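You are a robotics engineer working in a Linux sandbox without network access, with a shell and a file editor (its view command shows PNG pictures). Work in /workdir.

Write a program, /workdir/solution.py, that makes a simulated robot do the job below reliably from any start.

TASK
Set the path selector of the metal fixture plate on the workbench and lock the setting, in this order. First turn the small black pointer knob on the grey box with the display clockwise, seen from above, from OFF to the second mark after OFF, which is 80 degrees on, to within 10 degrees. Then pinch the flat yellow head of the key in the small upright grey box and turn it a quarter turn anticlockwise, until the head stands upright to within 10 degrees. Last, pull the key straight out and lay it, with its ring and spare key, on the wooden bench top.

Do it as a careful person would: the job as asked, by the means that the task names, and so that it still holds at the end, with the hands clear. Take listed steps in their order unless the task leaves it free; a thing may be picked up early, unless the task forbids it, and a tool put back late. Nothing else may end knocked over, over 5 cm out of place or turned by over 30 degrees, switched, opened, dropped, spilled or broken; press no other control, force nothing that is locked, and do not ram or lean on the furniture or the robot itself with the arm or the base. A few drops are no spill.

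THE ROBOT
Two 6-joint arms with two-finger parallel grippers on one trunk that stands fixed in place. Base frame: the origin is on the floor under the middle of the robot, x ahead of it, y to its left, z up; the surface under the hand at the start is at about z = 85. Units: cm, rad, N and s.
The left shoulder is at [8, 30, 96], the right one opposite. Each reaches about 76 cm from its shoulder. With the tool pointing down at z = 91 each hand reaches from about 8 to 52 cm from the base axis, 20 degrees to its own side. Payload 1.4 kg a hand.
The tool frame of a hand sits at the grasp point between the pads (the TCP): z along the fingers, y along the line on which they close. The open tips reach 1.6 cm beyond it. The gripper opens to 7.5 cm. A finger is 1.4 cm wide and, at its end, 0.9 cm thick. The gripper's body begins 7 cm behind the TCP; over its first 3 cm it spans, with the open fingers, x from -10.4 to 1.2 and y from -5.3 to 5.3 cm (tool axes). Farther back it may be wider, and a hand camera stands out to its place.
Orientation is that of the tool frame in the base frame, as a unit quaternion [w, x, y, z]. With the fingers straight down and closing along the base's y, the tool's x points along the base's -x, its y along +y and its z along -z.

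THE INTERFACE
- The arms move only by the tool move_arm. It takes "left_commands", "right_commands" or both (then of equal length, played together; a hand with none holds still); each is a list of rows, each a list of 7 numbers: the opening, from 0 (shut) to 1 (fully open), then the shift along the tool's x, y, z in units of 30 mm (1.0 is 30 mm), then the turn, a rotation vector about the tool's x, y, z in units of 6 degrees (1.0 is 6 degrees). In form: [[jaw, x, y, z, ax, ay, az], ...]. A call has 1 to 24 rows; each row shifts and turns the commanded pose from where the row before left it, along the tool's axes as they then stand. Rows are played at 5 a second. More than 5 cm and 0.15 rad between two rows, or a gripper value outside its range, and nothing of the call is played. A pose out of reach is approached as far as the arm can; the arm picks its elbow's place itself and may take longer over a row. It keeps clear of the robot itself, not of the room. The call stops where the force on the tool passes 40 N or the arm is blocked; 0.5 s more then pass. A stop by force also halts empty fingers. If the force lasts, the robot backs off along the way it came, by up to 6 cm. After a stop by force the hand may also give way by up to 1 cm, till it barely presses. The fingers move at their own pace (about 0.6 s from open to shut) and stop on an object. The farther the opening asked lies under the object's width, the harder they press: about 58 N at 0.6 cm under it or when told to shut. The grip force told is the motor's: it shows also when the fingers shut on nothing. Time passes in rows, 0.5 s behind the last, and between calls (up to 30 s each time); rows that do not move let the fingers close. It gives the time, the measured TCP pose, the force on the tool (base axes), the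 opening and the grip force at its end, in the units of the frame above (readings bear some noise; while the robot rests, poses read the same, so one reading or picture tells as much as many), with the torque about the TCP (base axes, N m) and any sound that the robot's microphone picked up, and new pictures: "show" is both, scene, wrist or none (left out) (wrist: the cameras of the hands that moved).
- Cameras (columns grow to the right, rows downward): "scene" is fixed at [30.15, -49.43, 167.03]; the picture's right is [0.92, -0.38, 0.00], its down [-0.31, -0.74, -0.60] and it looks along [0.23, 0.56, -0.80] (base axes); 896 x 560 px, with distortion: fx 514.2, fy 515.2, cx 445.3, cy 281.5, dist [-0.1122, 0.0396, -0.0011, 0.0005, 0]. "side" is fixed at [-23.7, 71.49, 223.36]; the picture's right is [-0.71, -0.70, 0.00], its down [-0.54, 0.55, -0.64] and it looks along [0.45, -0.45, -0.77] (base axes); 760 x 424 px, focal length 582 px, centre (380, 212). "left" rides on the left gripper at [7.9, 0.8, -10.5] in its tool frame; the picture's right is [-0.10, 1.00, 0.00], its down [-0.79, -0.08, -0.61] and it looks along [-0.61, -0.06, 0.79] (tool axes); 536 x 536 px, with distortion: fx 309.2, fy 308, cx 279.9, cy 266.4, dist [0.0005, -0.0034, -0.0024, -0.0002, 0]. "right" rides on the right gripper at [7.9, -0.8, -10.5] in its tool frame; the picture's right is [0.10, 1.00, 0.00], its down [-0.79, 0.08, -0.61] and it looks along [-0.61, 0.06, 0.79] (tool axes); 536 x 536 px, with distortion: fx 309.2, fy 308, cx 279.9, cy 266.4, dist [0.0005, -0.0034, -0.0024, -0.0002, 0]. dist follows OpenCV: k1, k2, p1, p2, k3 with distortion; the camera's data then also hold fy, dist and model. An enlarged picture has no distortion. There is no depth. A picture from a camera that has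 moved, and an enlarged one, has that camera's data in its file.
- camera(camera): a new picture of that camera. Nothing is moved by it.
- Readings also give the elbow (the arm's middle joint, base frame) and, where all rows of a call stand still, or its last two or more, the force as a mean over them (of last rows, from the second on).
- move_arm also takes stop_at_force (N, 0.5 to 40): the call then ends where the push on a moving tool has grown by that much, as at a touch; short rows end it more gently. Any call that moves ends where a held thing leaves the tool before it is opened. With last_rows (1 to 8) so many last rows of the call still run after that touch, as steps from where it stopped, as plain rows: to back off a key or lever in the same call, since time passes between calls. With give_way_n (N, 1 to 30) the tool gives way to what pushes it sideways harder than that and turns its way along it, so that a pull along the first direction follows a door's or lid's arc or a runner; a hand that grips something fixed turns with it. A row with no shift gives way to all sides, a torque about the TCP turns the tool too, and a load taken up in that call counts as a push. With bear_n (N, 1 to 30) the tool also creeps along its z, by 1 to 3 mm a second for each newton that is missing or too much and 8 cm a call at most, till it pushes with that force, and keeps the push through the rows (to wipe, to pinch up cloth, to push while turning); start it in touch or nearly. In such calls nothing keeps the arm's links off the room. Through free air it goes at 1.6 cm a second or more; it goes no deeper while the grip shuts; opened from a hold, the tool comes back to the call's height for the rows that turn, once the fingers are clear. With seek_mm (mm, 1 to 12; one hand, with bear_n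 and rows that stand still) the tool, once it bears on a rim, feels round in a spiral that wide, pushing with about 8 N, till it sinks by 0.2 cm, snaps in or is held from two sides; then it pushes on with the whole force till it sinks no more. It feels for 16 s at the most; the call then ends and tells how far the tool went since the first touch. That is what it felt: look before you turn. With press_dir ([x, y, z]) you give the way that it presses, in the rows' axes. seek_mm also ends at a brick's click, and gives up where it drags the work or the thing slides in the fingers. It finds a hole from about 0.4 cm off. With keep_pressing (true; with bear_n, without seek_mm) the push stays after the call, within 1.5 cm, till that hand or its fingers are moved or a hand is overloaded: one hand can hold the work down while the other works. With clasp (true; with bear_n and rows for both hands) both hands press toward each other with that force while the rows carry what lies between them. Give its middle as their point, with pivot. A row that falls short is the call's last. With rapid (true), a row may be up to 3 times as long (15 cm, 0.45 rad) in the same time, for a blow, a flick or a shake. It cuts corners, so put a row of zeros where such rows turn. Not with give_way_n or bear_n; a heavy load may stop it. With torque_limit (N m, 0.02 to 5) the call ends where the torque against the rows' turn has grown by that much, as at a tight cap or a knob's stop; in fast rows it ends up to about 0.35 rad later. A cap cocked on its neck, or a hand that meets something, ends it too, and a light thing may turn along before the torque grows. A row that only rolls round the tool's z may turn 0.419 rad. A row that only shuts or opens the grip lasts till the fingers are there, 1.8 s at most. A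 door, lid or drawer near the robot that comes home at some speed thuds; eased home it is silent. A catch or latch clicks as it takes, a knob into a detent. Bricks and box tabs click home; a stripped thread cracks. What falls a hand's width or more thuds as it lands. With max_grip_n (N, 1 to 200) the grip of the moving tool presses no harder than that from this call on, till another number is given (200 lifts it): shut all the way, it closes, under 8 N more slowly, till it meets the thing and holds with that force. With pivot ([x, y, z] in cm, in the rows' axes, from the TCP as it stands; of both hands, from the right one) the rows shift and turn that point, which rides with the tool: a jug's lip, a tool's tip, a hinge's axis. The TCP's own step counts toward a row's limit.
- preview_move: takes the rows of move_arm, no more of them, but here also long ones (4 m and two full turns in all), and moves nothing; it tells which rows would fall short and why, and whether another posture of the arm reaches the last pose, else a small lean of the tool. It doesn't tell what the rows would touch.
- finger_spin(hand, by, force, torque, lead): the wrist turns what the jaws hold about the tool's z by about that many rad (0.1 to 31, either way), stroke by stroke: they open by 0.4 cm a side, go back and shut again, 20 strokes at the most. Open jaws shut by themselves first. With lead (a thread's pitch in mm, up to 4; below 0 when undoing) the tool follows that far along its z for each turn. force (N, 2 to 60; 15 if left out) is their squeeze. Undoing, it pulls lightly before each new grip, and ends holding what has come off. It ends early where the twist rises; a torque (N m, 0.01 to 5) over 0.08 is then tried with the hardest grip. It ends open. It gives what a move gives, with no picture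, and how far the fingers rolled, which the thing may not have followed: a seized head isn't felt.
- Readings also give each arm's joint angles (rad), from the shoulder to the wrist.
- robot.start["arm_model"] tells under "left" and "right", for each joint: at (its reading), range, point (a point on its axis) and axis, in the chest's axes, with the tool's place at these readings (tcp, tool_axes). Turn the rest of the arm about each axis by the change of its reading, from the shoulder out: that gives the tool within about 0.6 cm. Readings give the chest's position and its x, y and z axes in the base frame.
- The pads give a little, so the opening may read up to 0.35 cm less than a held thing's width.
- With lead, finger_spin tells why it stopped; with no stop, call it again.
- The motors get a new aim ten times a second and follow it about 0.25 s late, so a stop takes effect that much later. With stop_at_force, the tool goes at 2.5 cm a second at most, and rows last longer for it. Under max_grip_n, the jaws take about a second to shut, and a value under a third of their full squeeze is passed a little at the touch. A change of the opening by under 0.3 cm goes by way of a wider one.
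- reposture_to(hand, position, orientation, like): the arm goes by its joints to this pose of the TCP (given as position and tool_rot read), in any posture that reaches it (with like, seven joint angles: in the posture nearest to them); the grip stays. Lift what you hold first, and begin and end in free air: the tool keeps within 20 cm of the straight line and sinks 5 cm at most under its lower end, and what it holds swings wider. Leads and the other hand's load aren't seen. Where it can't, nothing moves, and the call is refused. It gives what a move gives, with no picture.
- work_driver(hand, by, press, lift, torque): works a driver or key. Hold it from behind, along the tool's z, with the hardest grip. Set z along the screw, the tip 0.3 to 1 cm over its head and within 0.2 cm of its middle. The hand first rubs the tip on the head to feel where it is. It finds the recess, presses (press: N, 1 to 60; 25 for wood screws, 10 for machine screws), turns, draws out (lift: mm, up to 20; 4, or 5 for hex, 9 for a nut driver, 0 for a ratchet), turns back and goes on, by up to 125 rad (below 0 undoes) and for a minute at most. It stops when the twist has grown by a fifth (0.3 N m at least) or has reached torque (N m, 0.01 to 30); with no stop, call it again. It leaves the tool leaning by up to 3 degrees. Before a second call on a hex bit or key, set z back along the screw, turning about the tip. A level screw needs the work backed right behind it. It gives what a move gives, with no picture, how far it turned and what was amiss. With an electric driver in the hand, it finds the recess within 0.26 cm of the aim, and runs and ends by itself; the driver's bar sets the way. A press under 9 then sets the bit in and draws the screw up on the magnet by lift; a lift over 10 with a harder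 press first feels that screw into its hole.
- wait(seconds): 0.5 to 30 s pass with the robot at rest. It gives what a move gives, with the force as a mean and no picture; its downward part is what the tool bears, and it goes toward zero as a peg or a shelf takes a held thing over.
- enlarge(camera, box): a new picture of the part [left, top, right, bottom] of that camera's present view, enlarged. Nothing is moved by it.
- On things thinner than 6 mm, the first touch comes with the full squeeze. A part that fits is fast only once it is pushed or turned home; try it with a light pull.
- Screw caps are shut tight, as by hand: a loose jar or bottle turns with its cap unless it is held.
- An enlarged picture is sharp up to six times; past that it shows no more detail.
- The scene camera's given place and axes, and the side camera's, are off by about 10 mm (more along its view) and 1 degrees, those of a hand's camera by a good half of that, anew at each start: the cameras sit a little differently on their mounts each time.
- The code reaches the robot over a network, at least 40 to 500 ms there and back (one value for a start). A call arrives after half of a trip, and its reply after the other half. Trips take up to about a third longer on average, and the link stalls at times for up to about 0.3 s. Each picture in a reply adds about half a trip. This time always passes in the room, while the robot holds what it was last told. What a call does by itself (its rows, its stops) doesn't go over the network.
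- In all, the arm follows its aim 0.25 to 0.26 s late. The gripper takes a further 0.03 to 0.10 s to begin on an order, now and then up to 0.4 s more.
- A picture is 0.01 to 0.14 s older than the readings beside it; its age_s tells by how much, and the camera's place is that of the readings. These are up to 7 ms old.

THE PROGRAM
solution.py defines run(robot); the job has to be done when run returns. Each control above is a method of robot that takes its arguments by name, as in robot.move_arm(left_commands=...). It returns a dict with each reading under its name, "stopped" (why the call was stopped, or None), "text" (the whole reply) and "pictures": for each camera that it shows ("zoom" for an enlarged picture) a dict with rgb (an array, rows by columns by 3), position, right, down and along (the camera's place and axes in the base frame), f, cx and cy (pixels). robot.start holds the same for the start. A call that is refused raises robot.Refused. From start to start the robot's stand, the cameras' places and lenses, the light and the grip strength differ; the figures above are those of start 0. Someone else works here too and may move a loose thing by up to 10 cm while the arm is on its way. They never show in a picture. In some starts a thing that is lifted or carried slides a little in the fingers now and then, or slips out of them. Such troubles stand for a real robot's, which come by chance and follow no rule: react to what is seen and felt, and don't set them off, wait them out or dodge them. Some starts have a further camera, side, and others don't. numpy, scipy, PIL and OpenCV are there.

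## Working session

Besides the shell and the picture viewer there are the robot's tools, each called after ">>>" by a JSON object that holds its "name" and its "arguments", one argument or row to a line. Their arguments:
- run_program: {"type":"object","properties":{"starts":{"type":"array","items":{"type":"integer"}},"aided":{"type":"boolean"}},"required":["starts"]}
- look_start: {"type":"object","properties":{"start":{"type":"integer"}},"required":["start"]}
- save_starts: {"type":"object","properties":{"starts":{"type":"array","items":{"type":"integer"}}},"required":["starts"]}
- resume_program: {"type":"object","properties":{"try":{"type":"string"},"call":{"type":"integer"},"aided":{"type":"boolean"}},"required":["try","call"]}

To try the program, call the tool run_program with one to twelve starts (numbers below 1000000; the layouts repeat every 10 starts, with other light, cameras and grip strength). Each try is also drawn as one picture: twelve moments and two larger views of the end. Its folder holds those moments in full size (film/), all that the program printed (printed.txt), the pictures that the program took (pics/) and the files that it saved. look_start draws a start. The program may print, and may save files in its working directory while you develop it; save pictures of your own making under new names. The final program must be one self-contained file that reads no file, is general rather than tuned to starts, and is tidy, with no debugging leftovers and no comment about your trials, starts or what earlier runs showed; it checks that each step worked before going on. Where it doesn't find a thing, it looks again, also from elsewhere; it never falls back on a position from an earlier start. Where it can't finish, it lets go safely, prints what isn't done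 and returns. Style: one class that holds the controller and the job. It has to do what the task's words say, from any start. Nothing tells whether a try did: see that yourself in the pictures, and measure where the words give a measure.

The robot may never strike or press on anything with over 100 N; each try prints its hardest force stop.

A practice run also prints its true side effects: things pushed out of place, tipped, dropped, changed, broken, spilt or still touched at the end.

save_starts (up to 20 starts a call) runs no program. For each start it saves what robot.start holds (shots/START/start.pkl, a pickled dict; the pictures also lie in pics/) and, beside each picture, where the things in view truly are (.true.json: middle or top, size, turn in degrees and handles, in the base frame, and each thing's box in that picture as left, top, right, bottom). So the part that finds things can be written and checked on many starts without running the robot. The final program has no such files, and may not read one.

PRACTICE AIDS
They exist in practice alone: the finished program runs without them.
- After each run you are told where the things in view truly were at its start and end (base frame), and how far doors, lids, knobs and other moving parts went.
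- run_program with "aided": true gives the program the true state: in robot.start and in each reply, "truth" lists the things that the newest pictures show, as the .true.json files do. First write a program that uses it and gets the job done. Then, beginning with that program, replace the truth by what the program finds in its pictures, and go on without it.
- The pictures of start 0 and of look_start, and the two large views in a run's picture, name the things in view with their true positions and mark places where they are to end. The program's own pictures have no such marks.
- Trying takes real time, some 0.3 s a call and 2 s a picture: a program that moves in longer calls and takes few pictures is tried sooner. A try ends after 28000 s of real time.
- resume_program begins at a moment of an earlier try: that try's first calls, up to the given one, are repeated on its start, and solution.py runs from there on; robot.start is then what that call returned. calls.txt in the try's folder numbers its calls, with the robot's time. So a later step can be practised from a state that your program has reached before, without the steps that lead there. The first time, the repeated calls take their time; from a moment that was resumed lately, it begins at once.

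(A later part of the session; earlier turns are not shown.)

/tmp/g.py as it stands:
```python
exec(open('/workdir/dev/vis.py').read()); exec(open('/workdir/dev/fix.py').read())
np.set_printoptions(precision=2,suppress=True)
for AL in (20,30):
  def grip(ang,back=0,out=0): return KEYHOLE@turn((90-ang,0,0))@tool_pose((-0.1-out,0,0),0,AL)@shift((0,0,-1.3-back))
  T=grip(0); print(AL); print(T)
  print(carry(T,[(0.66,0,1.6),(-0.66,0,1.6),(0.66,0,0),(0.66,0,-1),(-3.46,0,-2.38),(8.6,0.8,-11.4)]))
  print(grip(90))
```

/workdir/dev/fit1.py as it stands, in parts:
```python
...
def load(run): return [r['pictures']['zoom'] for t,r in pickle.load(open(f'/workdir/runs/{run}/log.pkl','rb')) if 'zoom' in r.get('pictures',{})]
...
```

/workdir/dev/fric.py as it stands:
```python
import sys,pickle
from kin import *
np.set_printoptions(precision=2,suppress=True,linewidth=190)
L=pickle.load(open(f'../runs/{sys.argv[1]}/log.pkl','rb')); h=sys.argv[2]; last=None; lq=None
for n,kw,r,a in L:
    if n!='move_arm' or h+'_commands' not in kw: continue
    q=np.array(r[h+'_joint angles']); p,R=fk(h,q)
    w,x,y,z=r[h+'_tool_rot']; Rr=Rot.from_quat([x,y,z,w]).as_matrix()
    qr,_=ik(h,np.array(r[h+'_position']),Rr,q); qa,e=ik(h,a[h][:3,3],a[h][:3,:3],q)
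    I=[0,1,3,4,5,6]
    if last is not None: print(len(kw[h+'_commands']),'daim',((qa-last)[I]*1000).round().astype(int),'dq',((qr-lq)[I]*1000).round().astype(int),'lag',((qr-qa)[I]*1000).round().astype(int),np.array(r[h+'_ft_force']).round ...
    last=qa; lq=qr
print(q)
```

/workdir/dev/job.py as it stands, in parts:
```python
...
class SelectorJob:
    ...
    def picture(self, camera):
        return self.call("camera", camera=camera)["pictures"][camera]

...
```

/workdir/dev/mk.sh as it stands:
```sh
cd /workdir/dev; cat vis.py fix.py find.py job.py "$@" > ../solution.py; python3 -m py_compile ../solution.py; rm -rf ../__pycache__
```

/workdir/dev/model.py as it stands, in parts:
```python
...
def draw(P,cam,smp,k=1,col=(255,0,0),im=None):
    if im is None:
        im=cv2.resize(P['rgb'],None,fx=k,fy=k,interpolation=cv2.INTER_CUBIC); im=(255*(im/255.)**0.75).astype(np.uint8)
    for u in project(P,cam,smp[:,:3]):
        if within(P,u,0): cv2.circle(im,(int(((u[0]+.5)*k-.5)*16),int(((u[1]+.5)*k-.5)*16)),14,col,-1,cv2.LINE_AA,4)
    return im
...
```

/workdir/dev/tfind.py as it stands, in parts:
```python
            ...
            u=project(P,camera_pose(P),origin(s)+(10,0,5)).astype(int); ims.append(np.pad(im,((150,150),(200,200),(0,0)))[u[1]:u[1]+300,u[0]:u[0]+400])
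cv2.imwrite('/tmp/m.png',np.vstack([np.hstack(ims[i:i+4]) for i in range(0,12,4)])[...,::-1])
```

>>> {"name": "run_program", "arguments": {
  "starts": [3],
  "aided": true
}}

```text
start 3: the program ran to its end; ended at 113 s after 75 calls; force stops 0; side effects: none; picture: runs/008_start3/film.png
truly, at the start (base frame, cm): path selector middle [70.5, -8.5, 91.9], turned to 0.0 degrees (shut 0.0, open 120.0); fixture key switch middle [65.1, 11.0, 94.1], turned to 90.0 degrees (shut 0.0, open 90.0); plain spare fixture key middle [62.1, 11.1, 90.9], turned to 0.0 degrees (shut 0.0, open 80.0); fixture key ring middle [62.1, 11.0, 93.0], turned to 88.7 degrees (shut 0.0, open 360.0); fixture key middle [63.7, 11.0, 94.1], turned -3.0 degrees; left bench drawer middle [56.3, 11.7, 70.3], slid to 0.0 (shut 0.0, open 40.0); pointer stand middle [70.0, 35.0, 88.0], turned -90.0 degrees; teach pointer middle [70.0, 34.7, 92.6], turned -90.0 degrees; touch pad one middle [69.5, 21.0, 92.1], slid to -0.0 (shut 0.0, open 0.5); parts pallet middle [72.5, -35.0, 86.5], turned -90.0 degrees; path clear button middle [69.0, -13.8, 91.6], slid to -0.0 (shut 0.0, open 0.4); right bench drawer middle [56.3, -57.8, 70.3], slid to 0.0 (shut 0.0, open 40.0); touch pad three middle [73.5, 11.0, 96.1], slid to -0.0 (shut 0.0, open 0.5); touch pad five middle [68.5, 1.0, 91.1], slid to -0.0 (shut 0.0, open 0.5)
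truly, at the end (base frame, cm): path selector middle [70.5, -8.5, 91.9], turned to 79.1 degrees (shut 0.0, open 120.0); fixture key switch middle [65.1, 11.0, 94.1], turned to 0.0 degrees (shut 0.0, open 90.0); plain spare fixture key middle [52.5, 11.2, 86.0], turned to -32.6 degrees (shut 0.0, open 80.0); fixture key ring middle [53.2, 9.3, 86.1], turned to -38.2 degrees (shut 0.0, open 360.0); fixture key middle [54.8, 8.3, 85.8], turned -103.0 degrees; touch pad one middle [69.5, 21.0, 92.1], slid to -0.0 (shut 0.0, open 0.5); touch pad five middle [68.5, 1.0, 91.1], slid to -0.0 (shut 0.0, open 0.5); touch pad three middle [73.5, 11.0, 96.1], slid to -0.0 (shut 0.0, open 0.5); left bench drawer middle [56.3, 11.7, 70.3], slid to 0.0 (shut 0.0, open 40.0); path clear button middle [69.0, -13.8, 91.6], slid to -0.0 (shut 0.0, open 0.4); parts pallet middle [72.5, -35.0, 86.5], turned -90.0 degrees; teach pointer middle [70.0, 34.7, 92.6], turned -90.0 degrees; pointer stand middle [70.0, 35.0, 88.0], turned -90.0 degrees; touch pad six middle [80.5, -1.0, 99.1], slid to -0.0 (shut 0.0, open 0.5); touch pad two middle [83.5, 20.0, 102.1], slid to -0.0 (shut 0.0, open 0.5); touch pad four middle [85.0, 7.0, 107.1], slid to -0.0 (shut 0.0, open 0.5)
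truly, parts that move: path selector turns from 0 (shut) to 120 (open) degrees: 0 at the start, 0 to 79.1 on the way, 79.1 at the end; fixture key switch turns from 0 (shut) to 90 (open) degrees: 90 at the start, 0 to 90 on the way, 0 at the end; plain spare fixture key turns from 0 (shut) to 80 (open) degrees: 0 at the start, -80 to 13.6 on the way, -32.6 at the end; fixture key ring turns from 0 (shut) to 360 (open) degrees: 88.7 at the start, -40.5 to 88.7 on the way, -38.2 at the end; left bench drawer slides from 0 (shut) to 400 (open) mm: 0 at the start, 0 to 0 on the way, 0 at the end; touch pad one slides from 0 (shut) to 5 (open) mm: -0 at the start, -0 to -0 on the way, -0 at the end; path clear button slides from 0 (shut) to 4 (open) mm: -0 at the start, -0 to -0 on the way, -0 at the end; right bench drawer slides from 0 (shut) to 400 (open) mm: 0 at the start, 0 to 0 on the way, 0 at the end
-0.06] [ 0.  1. -0.] err [-0.01 -0.09  0.03] [-0.  1. -0.] F [-1  0  0] w 0.32  T[79.1, 55.1, 46.3, 0.1] [63.7, 11.0, 94.1]
KEY 45 45.0 True
 50 l sw0  q0.81 at [-1.03  5.41 10.66] d [-0.3  -0.01 -0.05] [-0.  1. -0.] err [-0.03 -0.08  0.04] [-1.  0.  0.] F [ 6 -3  1] w 0.32  T[79.1, 31.0, 22.0, 0.0] [63.7, 11.0, 94.1]
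KEY 70 69.3 True
   >> 51 ['heard: click']
 52 l sw0  q0.79 at [-1.02  6.14 10.74] d [-0.2  -0.07 -0.02] [-1.  1. -1.] err [-0.02 -0.12  0.06] [-1.  0. -0.] F [ 5 -3  1] w 0.32  T[79.1, 0.1, -6.1, -0.1] [63.7, 11.0, 94.0]
KEY 98 97.3 True
 54 l sw0  q0.80 at [-1.05  6.07 10.72] d [0.09 0.15 0.05] [ 0. -0. -0.] err [-0.06  0.01  0.02] [ 1. -0. -1.] F [-2  2 -2] w 0.32  T[79.1, 0.1, -4.3, -0.1] [63.7, 11.0, 94.0]
KEY 91 92.3 True
 56 l sw0  q0.79 at [-1.16  6.04 10.7 ] d [ 0.07  0.07 -0.08] [-0.  0.  0.] err [ 0.63 -0.02  0.  ] [ 0. -1. -0.] F [10 -4 -1] w 0.32  T[79.1, 0.0, -3.9, -0.2] [63.6, 11.0, 94.0]
   >> 57 ['heard: pop']
 58 l sw0  q0.79 at [-3.71  6.25 10.45] d [-0.08 -0.03  0.04] [ 0. -0.  0.] err [-0.72  0.19 -0.25] [-1.  1.  1.] F [ 5 -2  0] w 0.32  T[79.1, 0.0, -2.0, -1.0] [61.0, 11.3, 93.7]
 60 l sw0  q0.80 at [-5.24  6.23 10.58] d [-0.03  0.01 -0.05] [-0. -0.  0.] err [-0.24  0.17 -0.12] [-0.  0.  0.] F [ 8 -3  0] w 0.32  T[79.1, 0.0, -1.1, -1.0] [59.6, 11.2, 93.9]
 62 l sw0  q0.87 at [-9.79  8.08  9.16] d [ 0.02 -0.02  0.27] [ 1. -1.  0.] err [-0.12  0.07  0.47] [ 1. -0. -0.] F [-6  6  0] w 0.32  T[79.1, 0.0, 35.6, 13.6] [54.5, 14.1, 92.3]
 64 l sw0  q0.88 at [-9.53  6.69  7.09] d [0.06 0.09 0.04] [ 0. -0.  0.] err [0.14 0.18 0.31] [-0. -0.  0.] F [-7  7  0] w 0.32  T[79.1, 0.0, 34.8, 10.0] [54.7, 12.8, 90.3]
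 66 l sw0  q0.79 at [-9.91  4.77  4.68] d [-0.02  0.12 -0.05] [ 0. -0. -0.] err [-0.24  0.25 -0.5 ] [-0.  1.  1.] F [-4  4  0] w 0.32  T[79.1, 0.0, 32.0, -52.4] [54.4, 10.9, 87.9]
 68 l sw0  q0.77 at [-9.72  3.01  4.05] d [ 0.02 -0.    0.01] [-0.  0.  0.] err [-0.05 -0.    0.17] [-0.  0.  0.] F [-3  2  2] w 0.32  T[79.1, 0.0, 6.2, -80.0] [54.6, 9.1, 87.3]
 70 l sw0  q0.80 at [-9.41  2.2   2.72] d [ 0.11  0.09 -0.1 ] [-0.  0. -0.] err [ 0.26 -0.11 -0.27] [-0. -0. -0.] F [-1  1  0] w 0.32  T[79.1, 0.0, -38.3, -38.3] [54.8, 8.2, 85.9]
 72 fingers left 1.6 -> 1.62 0.0 at [-9.41  2.19  2.71]  T[79.1, 0.0, -40.5, -33.3] [54.9, 8.3, 85.8]
 75 l sw6  q0.86 at [-20.32   7.36  14.33] d [-0.53 -0.5   0.42] [-0.  0. -1.] err [-0.32 -0.64  0.33] [-0.  1. -1.] F [ 2 -2  0] w 7.46  T[79.1, 0.0, -38.2, -32.6] [54.8, 8.3, 85.8]
end t 112.4
```

```bash
cd /workdir; head -32 runs/008_start3/printed.txt; ls runs/008_start3/film
```

```text
  3 r sw9  q0.81 at [ -5.13 -18.29  16.27] d [-0.79  0.17 -0.99] [ 1.  4. -1.] err [-1.04 -0.11 -0.73] [ 1.  4. -0.] F [-12  -4  -5] w 7.48  T[0.0, 90.0, 88.7, 0.0] [63.7, 11.0, 94.1]
KNOB 61.0 0.70  T[0.0, 90.0, 88.7, 0.0] [63.7, 11.0, 94.1]
  6 r sw6  q0.79 at [  5.79 -15.34  15.13] d [ 0.57  0.58 -0.5 ] [-1. -0.  2.] err [ 0.41  0.69 -0.02] [-1. -0.  2.] F [-14  -1  -1] w 2.95  T[0.0, 90.0, 88.7, 0.0] [63.7, 11.0, 94.1]
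  8 r sw0  q0.76 at [  7.57 -13.87  12.99] d [ 0.1  -0.31 -0.05] [-0.  0. -0.] err [ 0.26 -0.14  0.34] [-0. -1. -1.] F [-15  -4  -2] w 2.95  T[0.0, 90.0, 88.7, 0.0] [63.7, 11.0, 94.1]
 10 r sw0  q0.68 at [  7.04 -13.71   9.43] d [-0.03 -0.04 -0.21] [-0.  0. -0.] err [-0.27  0.02 -1.22] [-0.  1.  1.] F [10  1  0] w 2.95  T[0.0, 90.0, 88.7, 0.0] [63.7, 11.0, 94.1]
 12 r sw0  q0.72 at [  7.55 -13.56  11.13] d [0.05 0.1  0.01] [ 0.  0. -0.] err [0.24 0.17 0.48] [ 0. -1. -1.] F [-2  0 -3] w 2.95  T[0.0, 90.0, 88.7, 0.0] [63.7, 11.0, 94.1]
 14 r sw0  q0.71 at [  7.22 -13.6   10.57] d [-0.06  0.09  0.02] [ 0. -0. -0.] err [-0.09  0.13 -0.08] [ 0.  0. -0.] F [ 3  1 -2] w 2.95  T[0.0, 90.0, 88.7, 0.0] [63.7, 11.0, 94.1]
 18 fingers right 0 -> 0.91 17.1 at [  7.4  -13.72   7.89]  T[10.4, 90.0, 88.7, 0.0] [63.7, 11.0, 94.1]
   >> 19 ['heard: click, click']
 21 fingers right 2.6 -> 2.62 0.0 at [  7.41 -13.34   8.06]  T[79.1, 90.0, 88.7, 0.0] [63.7, 11.0, 94.1]
 24 r sw9  q0.84 at [ -4.82 -18.24  17.46] d [-0.69 -0.18  0.71] [ 1.  0. -2.] err [-0.73 -0.06  0.46] [ 1.  0. -2.] F [-11  -2  -6] w 2.62  T[79.1, 90.0, 88.7, 0.0] [63.7, 11.0, 94.1]
KNOB -19.0 0.62  T[79.1, 90.0, 88.7, 0.0] [63.7, 11.0, 94.1]
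 29 l sw9  q0.84 at [-19.97   8.57  14.27] d [0.06 0.64 0.62] [ 0.  2. -1.] err [0.03 0.57 0.27] [ 0.  3. -0.] F [ 7 -3  2] w 7.5  T[79.1, 90.0, 88.7, 0.0] [63.7, 11.0, 94.1]
 31 l sw6  q0.86 at [-4.44 -0.25  9.25] d [ 1.48 -0.08 -0.2 ] [-1. -4.  3.] err [1.54 0.24 0.12] [-0. -4.  3.] F [-5  5  2] w 1.66  T[79.1, 90.0, 88.7, 0.0] [63.7, 11.0, 94.1]
 33 l sw0  q0.85 at [-1.85 -0.77  9.23] d [-0.04 -0.21  0.04] [-0. -0. -0.] err [ 0.14 -0.28  0.1 ] [-0. -0. -0.] F [-8  6  2] w 1.66  T[79.1, 90.0, 88.7, 0.0] [63.7, 11.0, 94.1]
 35 l sw0  q0.83 at [-1.09  1.09  8.32] d [-0.05  0.03 -0.17] [0. 0. 0.] err [-0.11  0.18 -0.81] [0. 0. 1.] F [ 3 -3 -3] w 1.66  T[79.1, 90.0, 88.7, 0.0] [63.7, 11.0, 94.1]
 37 l sw0  q0.84 at [-1.    2.43  9.38] d [-0.01 -0.02  0.  ] [0. 0. 0.] err [-0.02  0.12  0.25] [0. 0. 0.] F [ 6 -6 -3] w 1.66  T[79.1, 90.0, 88.7, 0.0] [63.7, 11.0, 94.1]
 39 l sw0  q0.82 at [-0.99  3.63  8.91] d [ 0.03 -0.01  0.04] [-0.  0. -0.] err [-0.01  0.12 -0.22] [-0.  0.  0.] F [ 4 -4  0] w 1.66  T[79.1, 90.0, 88.7, 0.0] [63.7, 11.0, 94.1]
 41 l sw0  q0.81 at [-0.97  4.4   8.78] d [-0.01 -0.02 -0.08] [ 0. -0.  0.] err [ 0.02 -0.11 -0.35] [ 0. -0.  0.] F [ 5 -5 -4] w 1.66  T[79.1, 90.0, 63.1, 0.2] [63.7, 11.0, 94.1]
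 43 fingers left 0 -> 0.32 58.2 at [-1.    4.42  9.07]  T[79.1, 90.0, 73.9, 0.1] [63.7, 11.1, 94.1]
 44 l sw0  q0.83 at [-1.    4.43  9.16] d [-0.    0.01  0.09] [ 0. -0. -0.] err [-0.02 -0.08  0.03] [-0. -0. -1.] F [ 1 -2  0] w 0.32  T[79.1, 90.0, 73.9, 0.1] [63.7, 11.1, 94.1]
 46 l sw0  q0.83 at [-1.    4.52  9.74] d [-0.28  0.21 -0.16] [ 1.  1. -0.] err [-0.01 -0.02  0.04] [ 1.  0. -0.] F [ 2 -1 -1] w 0.32  T[79.1, 82.8, 70.1, 0.1] [63.7, 11.1, 94.1]
KEY 20 20.7 True
 48 l sw0  q0.81 at [-1.01  4.82 10.29] d [-0.39  0.07 -0.06] [ 0.  1. -0.] err [-0.01 -0.09  0.03] [-0.  1. -0.] F [-1  0  0] w 0.32  T[79.1, 55.1, 46.3, 0.1] [63.7, 11.0, 94.1]
KEY 45 45.0 True
 50 l sw0  q0.81 at [-1.03  5.41 10.66] d [-0.3  -0.01 -0.05] [-0.  1. -0.] err [-0.03 -0.08  0.04] [-1.  0.  0.] F [ 6 -3  1] w 0.32  T[79.1, 31.0, 22.0, 0.0] [63.7, 11.0, 94.1]
KEY 70 69.3 True
   >> 51 ['heard: click']
 52 l sw0  q0.79 at [-1.02  6.14 10.74] d [-0.2  -0.07 -0.02] [-1.  1. -1.] err [-0.02 -0.12  0.06] [-1.  0. -0.] F [ 5 -3  1] w 0.32  T[79.1, 0.1, -6.1, -0.1] [63.7, 11.0, 94.0]
KEY 98 97.3 True
 54 l sw0  q0.80 at [-1.05  6.07 10.72] d [0.09 0.15 0.05] [ 0. -0. -0.] err [-0.06  0.01  0.02] [ 1. -0. -1.] F [-2  2 -2] w 0.32  T[79.1, 0.1, -4.3, -0.1] [63.7, 11.0, 94.0]
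KEY 91 92.3 True
00_0s.png
01_12s.png
02_21s.png
03_37s.png
04_49s.png
05_56s.png
06_71s.png
07_77s.png
08_89s.png
09_99s.png
10_106s.png
11_113s.png
```

View /workdir/runs/008_start3/film.png

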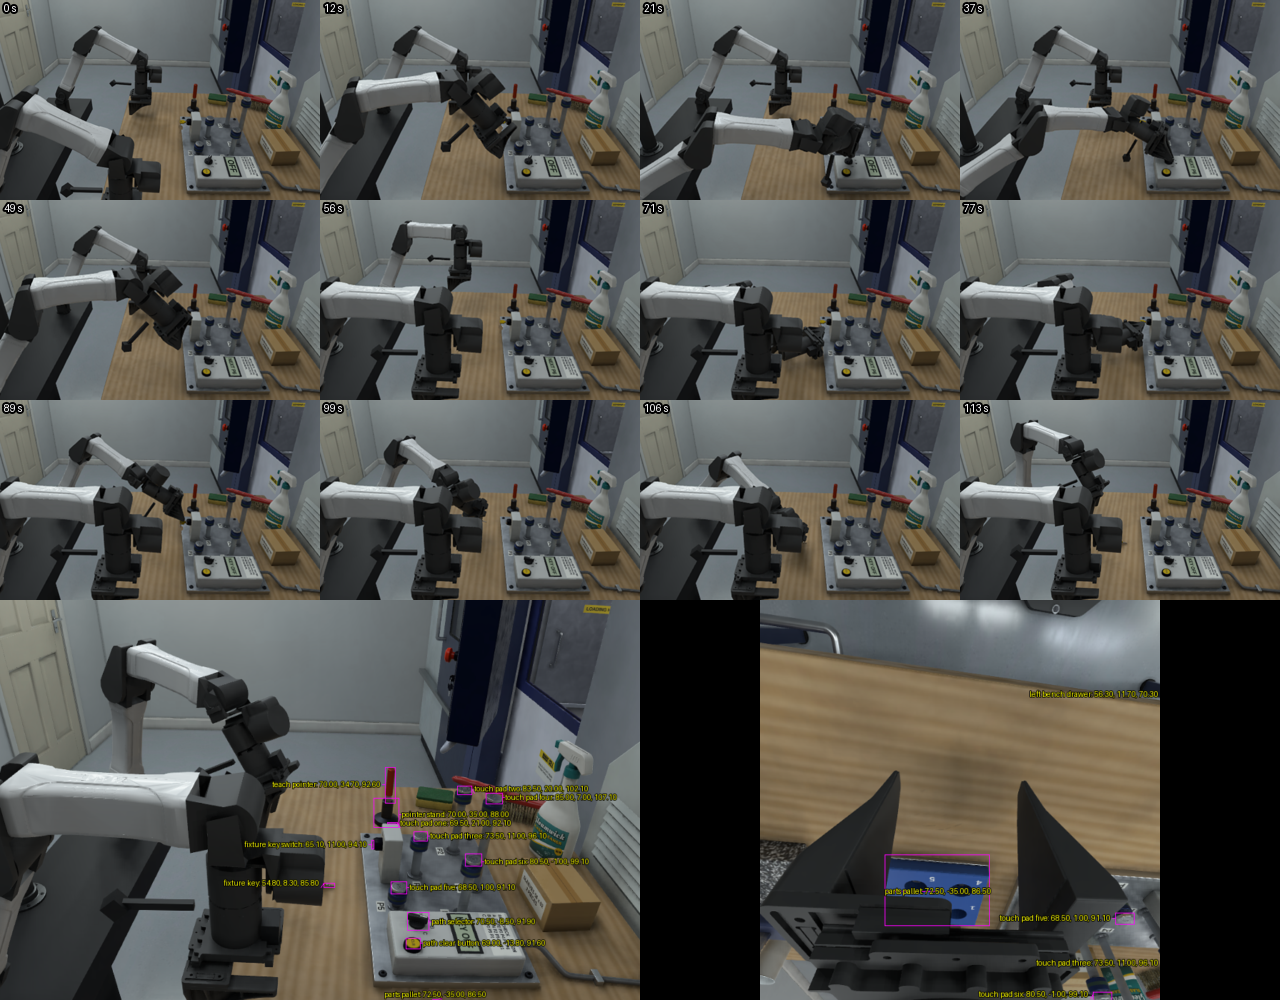

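```bash
cd /workdir/dev; cat > pic.py <<'EOF'
import sys,pickle
from model import *
# pic.py RUN cols size call-numbers...   (suffix m = draw the model)
L=pickle.load(open(f'../runs/{sys.argv[1]}/log.pkl','rb')); cols=int(sys.argv[2]); H=int(sys.argv[3]); ims=[]
for a in sys.argv[4:]:
    n,kw,r,_=L[int(a.rstrip('m'))-1]; P=list(r['pictures'].values())[0]
    im=draw(P,r['cam'],r['smp']) if a.endswith('m') else P['rgb']
    ims.append(cv2.putText(cv2.resize(im,(H,H),interpolation=cv2.INTER_AREA),a,(5,20),0,.7,(255,255,0),2))
while len(ims)%cols: ims.append(ims[0]*0)
cv2.imwrite('/tmp/m.png',np.vstack([np.hstack(ims[i:i+cols]) for i in range(0,len(ims),cols)])[...,::-1])
EOF
python3 pic.py 008_start3 4 420 3m 25 29 60 62 64 66 68 70 75; python3 - <<'EOF'
import pickle
L=pickle.load(open('../runs/008_start3/log.pkl','rb'))
print([k for k in L[50][2]])
import cv2
EOF
```

```text
['stopped', 'text', 'time_s', 'left_position', 'left_tool_rot', 'left_ft_force', 'left_ft_torque', 'left_gripper_width', 'left_gripper_force', 'left_joint angles', 'left_elbow', 'right_position', 'right_tool_rot', 'right_ft_force', 'right_ft_torque', 'right_gripper_width', 'right_gripper_force', 'right_joint angles', 'right_elbow', "left joints allow a turn about the tool's z of", 'chest position', 'chest axes', 'heard', 'truth', 'pictures']
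```

View /tmp/m.png

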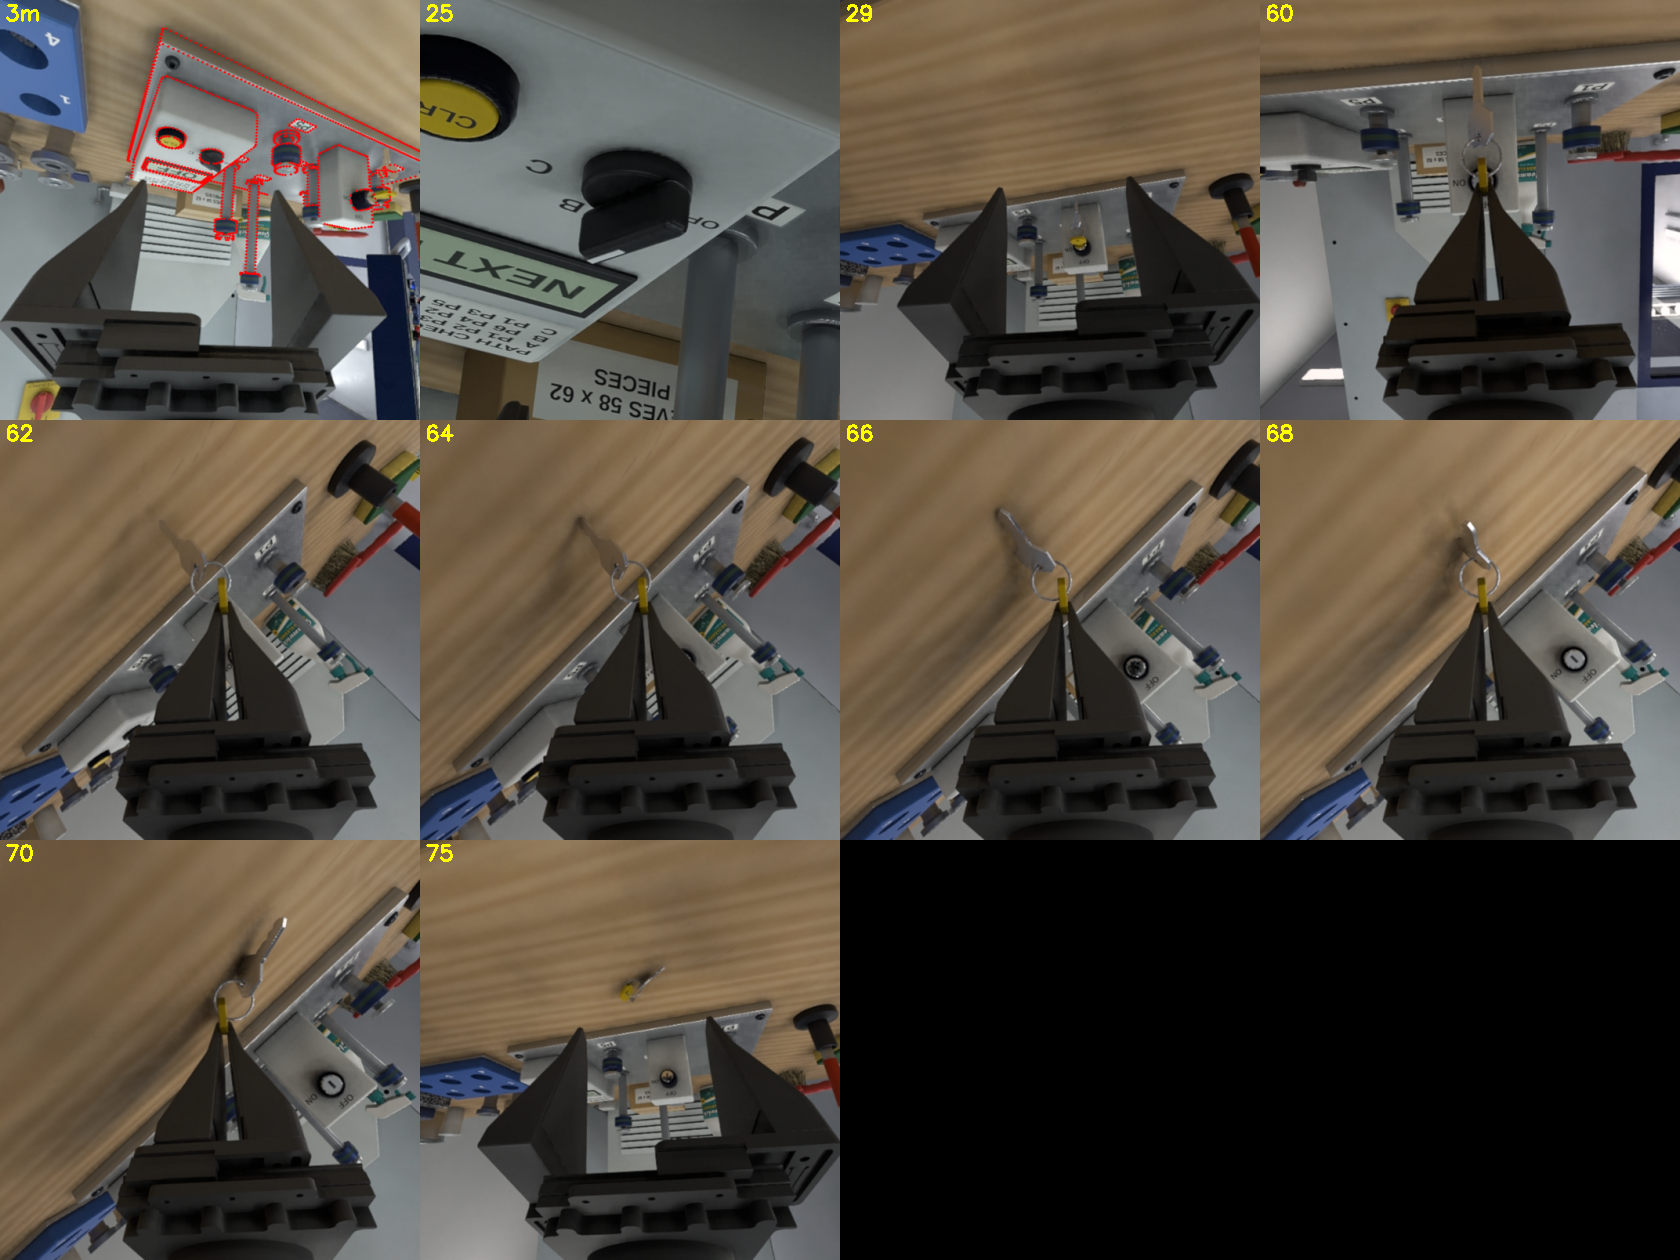

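```bash
cd /workdir/dev; python3 fric.py 008_start3 right | head -12; python3 fric.py 008_start3 left | head -30
```

```text
11 daim [ 317  187 -219 -691  -39  -46] dq [ 313  188 -226 -673  -34  -40] lag [ -2 -12   7   7   7   8] [-12.  -4.  -5.] 
7 daim [-162  220    7 -665 -646 -193] dq [-157  225   -9 -654 -649 -200] lag [ 3 -7 -8 18  5  1] [-14.  -1.  -1.] 
4 daim [ 36 102 -91 -32  46 -29] dq [ 31  92 -69 -51  36 -26] lag [ -2 -17  14  -2  -5   4] [-15.  -4.  -2.] 
2 daim [  6 -29 102 -78   8  11] dq [  6   6  96 -69  12   6] lag [-2 18  9  7 -2 -1] [10.  1. -0.] 
2 daim [ -1  -7 -23   2   1   3] dq [ -1  -5 -30  -3  -1   2] lag [-2 19  2  2 -4 -2] [-2.  0. -3.] 
2 daim [-2 -4 28  3 -2  0] dq [-1 -4 16  6  0 -2] lag [ -1  20 -10   5  -2  -4] [ 3.  1. -2.] 
4 daim [ -8  45  29 -46 -11   1] dq [ -3   6  32 -37  -1   1] lag [  4 -19  -7  14   7  -4] [-3. -0.  1.] 
2 daim [  0  18  22 -38  -3   0] dq [  1  22  23 -40   1  -1] lag [  6 -16  -6  12  12  -5] [2. 2. 1.] 
1 daim [0 0 0 0 0 0] dq [ -2   2   2 -12  -7   2] lag [  4 -15  -4   1   5  -4] [-7. -0.  0.] 
3 daim [0 0 0 0 0 0] dq [0 0 0 0 0 0] lag [  4 -15  -4   1   5  -4] [-6. -2.  0.] 
18 daim [ 308   70 -194  164 1444  566] dq [ 296   83 -173  143 1391  599] lag [ -8  -2  16 -21 -48  30] [-10.  -7.  -3.] 
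1 daim [0 0 0 0 0 0] dq [  4   3 -14  12  35 -21] lag [ -4   2   2  -9 -13   9] [-5. -4. -1.] 
7 daim [ 456 -199  318 -588  136  252] dq [ 459 -179  298 -571  136  254] lag [ 2 13 -7  9 -1  0] [ 7. -3.  2.] 
18 daim [  324   850  -198 -1769  1144 -1846] dq [  317   820  -177 -1763  1140 -1836] lag [ -5 -17  14  15  -5  10] [-5.  5.  2.] 
3 daim [ -35  116 -265  199   38   92] dq [ -28  124 -277  171   36   72] lag [  2  -9   3 -13  -6 -10] [-8.  6.  2.] 
3 daim [-35 -41  48 -25 -34   8] dq [-34 -10  43 -13 -26   6] lag [  3  23  -2  -1   3 -13] [ 3. -3. -3.] 
2 daim [-19 -50  82 -49 -24  -8] dq [-20 -60  85 -46 -27  -7] lag [  2  13   2   2   1 -12] [ 6. -6. -3.] 
2 daim [-17 -21  68 -51 -19 -12] dq [-17 -14  61 -61 -15 -14] lag [  3  20  -5  -8   5 -14] [ 4. -4. -0.] 
2 daim [-14 -29  51 -25 -15   8] dq [-12 -22  43 -12 -16   6] lag [  5  27 -13   6   4 -15] [ 5. -5. -4.] 
1 daim [0 0 0 0 0 0] dq [ 0 -9  7 -5 -2  9] lag [ 5 18 -7  1  1 -6] [ 4. -3.  0.] 
3 daim [0 0 0 0 0 0] dq [ 0  0  0 -1  0  0] lag [ 5 18 -6  0  1 -6] [ 1. -2.  0.] 
6 daim [  -9 -132  -62  655  -78  705] dq [ -13 -146  -56  617  -86  687] lag [  0   4   0 -38  -6 -24] [ 2. -1. -1.] 
7 daim [ -48 -124  -20  313 -222  505] dq [ -48 -116  -28  322 -208  509] lag [  1  12  -8 -29   8 -20] [-1.  0.  0.] 
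7 daim [ -85 -140  123    2 -283  329] dq [ -83 -140  118   23 -278  329] lag [  3  11 -13  -8  13 -19] [ 6. -3.  1.] 
8 daim [-124 -124  195 -151 -340  326] dq [-122 -128  199 -145 -339  332] lag [  5   6  -9  -2  15 -13] [ 5. -3.  1.] 
2 daim [  27   22  -33   10   68 -108] dq [ 20   8  -9   2  38 -83] lag [ -2  -7  15 -11 -15  11] [-2.  2. -2.] 
3 daim [ 15 -41  46   5  26  -6] dq [ 10  -8  24 -31  23 -10] lag [ -7  25  -7 -47 -18   8] [10. -4. -1.] 
4 daim [ 16 -53  66  17  13  17] dq [ 21 -61  66  54  25   4] lag [ -2  17  -7 -10  -6  -5] [ 5. -2. -0.] 
3 daim [ 15 -56  97 -82   5  20] dq [ 13 -61  99 -57   5  16] lag [-5 12 -5 15 -6 -9] [ 8. -3.  0.] 
12 daim [ 117  172 -308  598  293 -388] dq [ 118  149 -300  591  285 -372] lag [ -4 -11   3   8 -13   7] [-6.  6.  0.] 
3 daim [ 33  82 -36 -20  41  39] dq [ 31  74 -30 -17  42  29] lag [ -5 -19   9  11 -12  -3] [-7.  7. -0.] 
3 daim [ 38  76 -61  35  17  52] dq [ 41  87 -60  29  27  52] lag [-3 -8 10  5 -3 -3] [-4.  4.  0.] 
3 daim [ 25  60 -62  25   7  31] dq [ 25  45 -55  10   4  28] lag [ -3 -22  18 -10  -6  -7] [-3.  2.  2.] 
2 daim [ 10  33 -19 -25   4  18] dq [ 11  44 -30  -8   4  19] lag [ -3 -12   7   7  -6  -5] [-1.  1.  0.] 
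1 daim [0 0 0 0 0 0] dq [ 0  1 -1  1  1  2] lag [ -3 -11   6   8  -5  -3] [-3.  2. -0.] 
3 daim [0 0 0 0 0 0] dq [ 0  0 -1  0  0  0] lag [ -3 -11   5   9  -5  -3] [-3.  2.  0.] 
6 daim [ 68 -90   3 152  27  86] dq [ 70 -70   1 138  24  84] lag [-1  9  3 -6 -7 -4] [ 6. -6.  0.] 
7 daim [-262 -538  335  140 -626  180] dq [-260 -534  319  149 -618  175] lag [  2  13 -13   3   1  -9] [ 2. -2.  0.] 
[0.49 0.23 0.   1.54 0.88 1.74 0.28]
```

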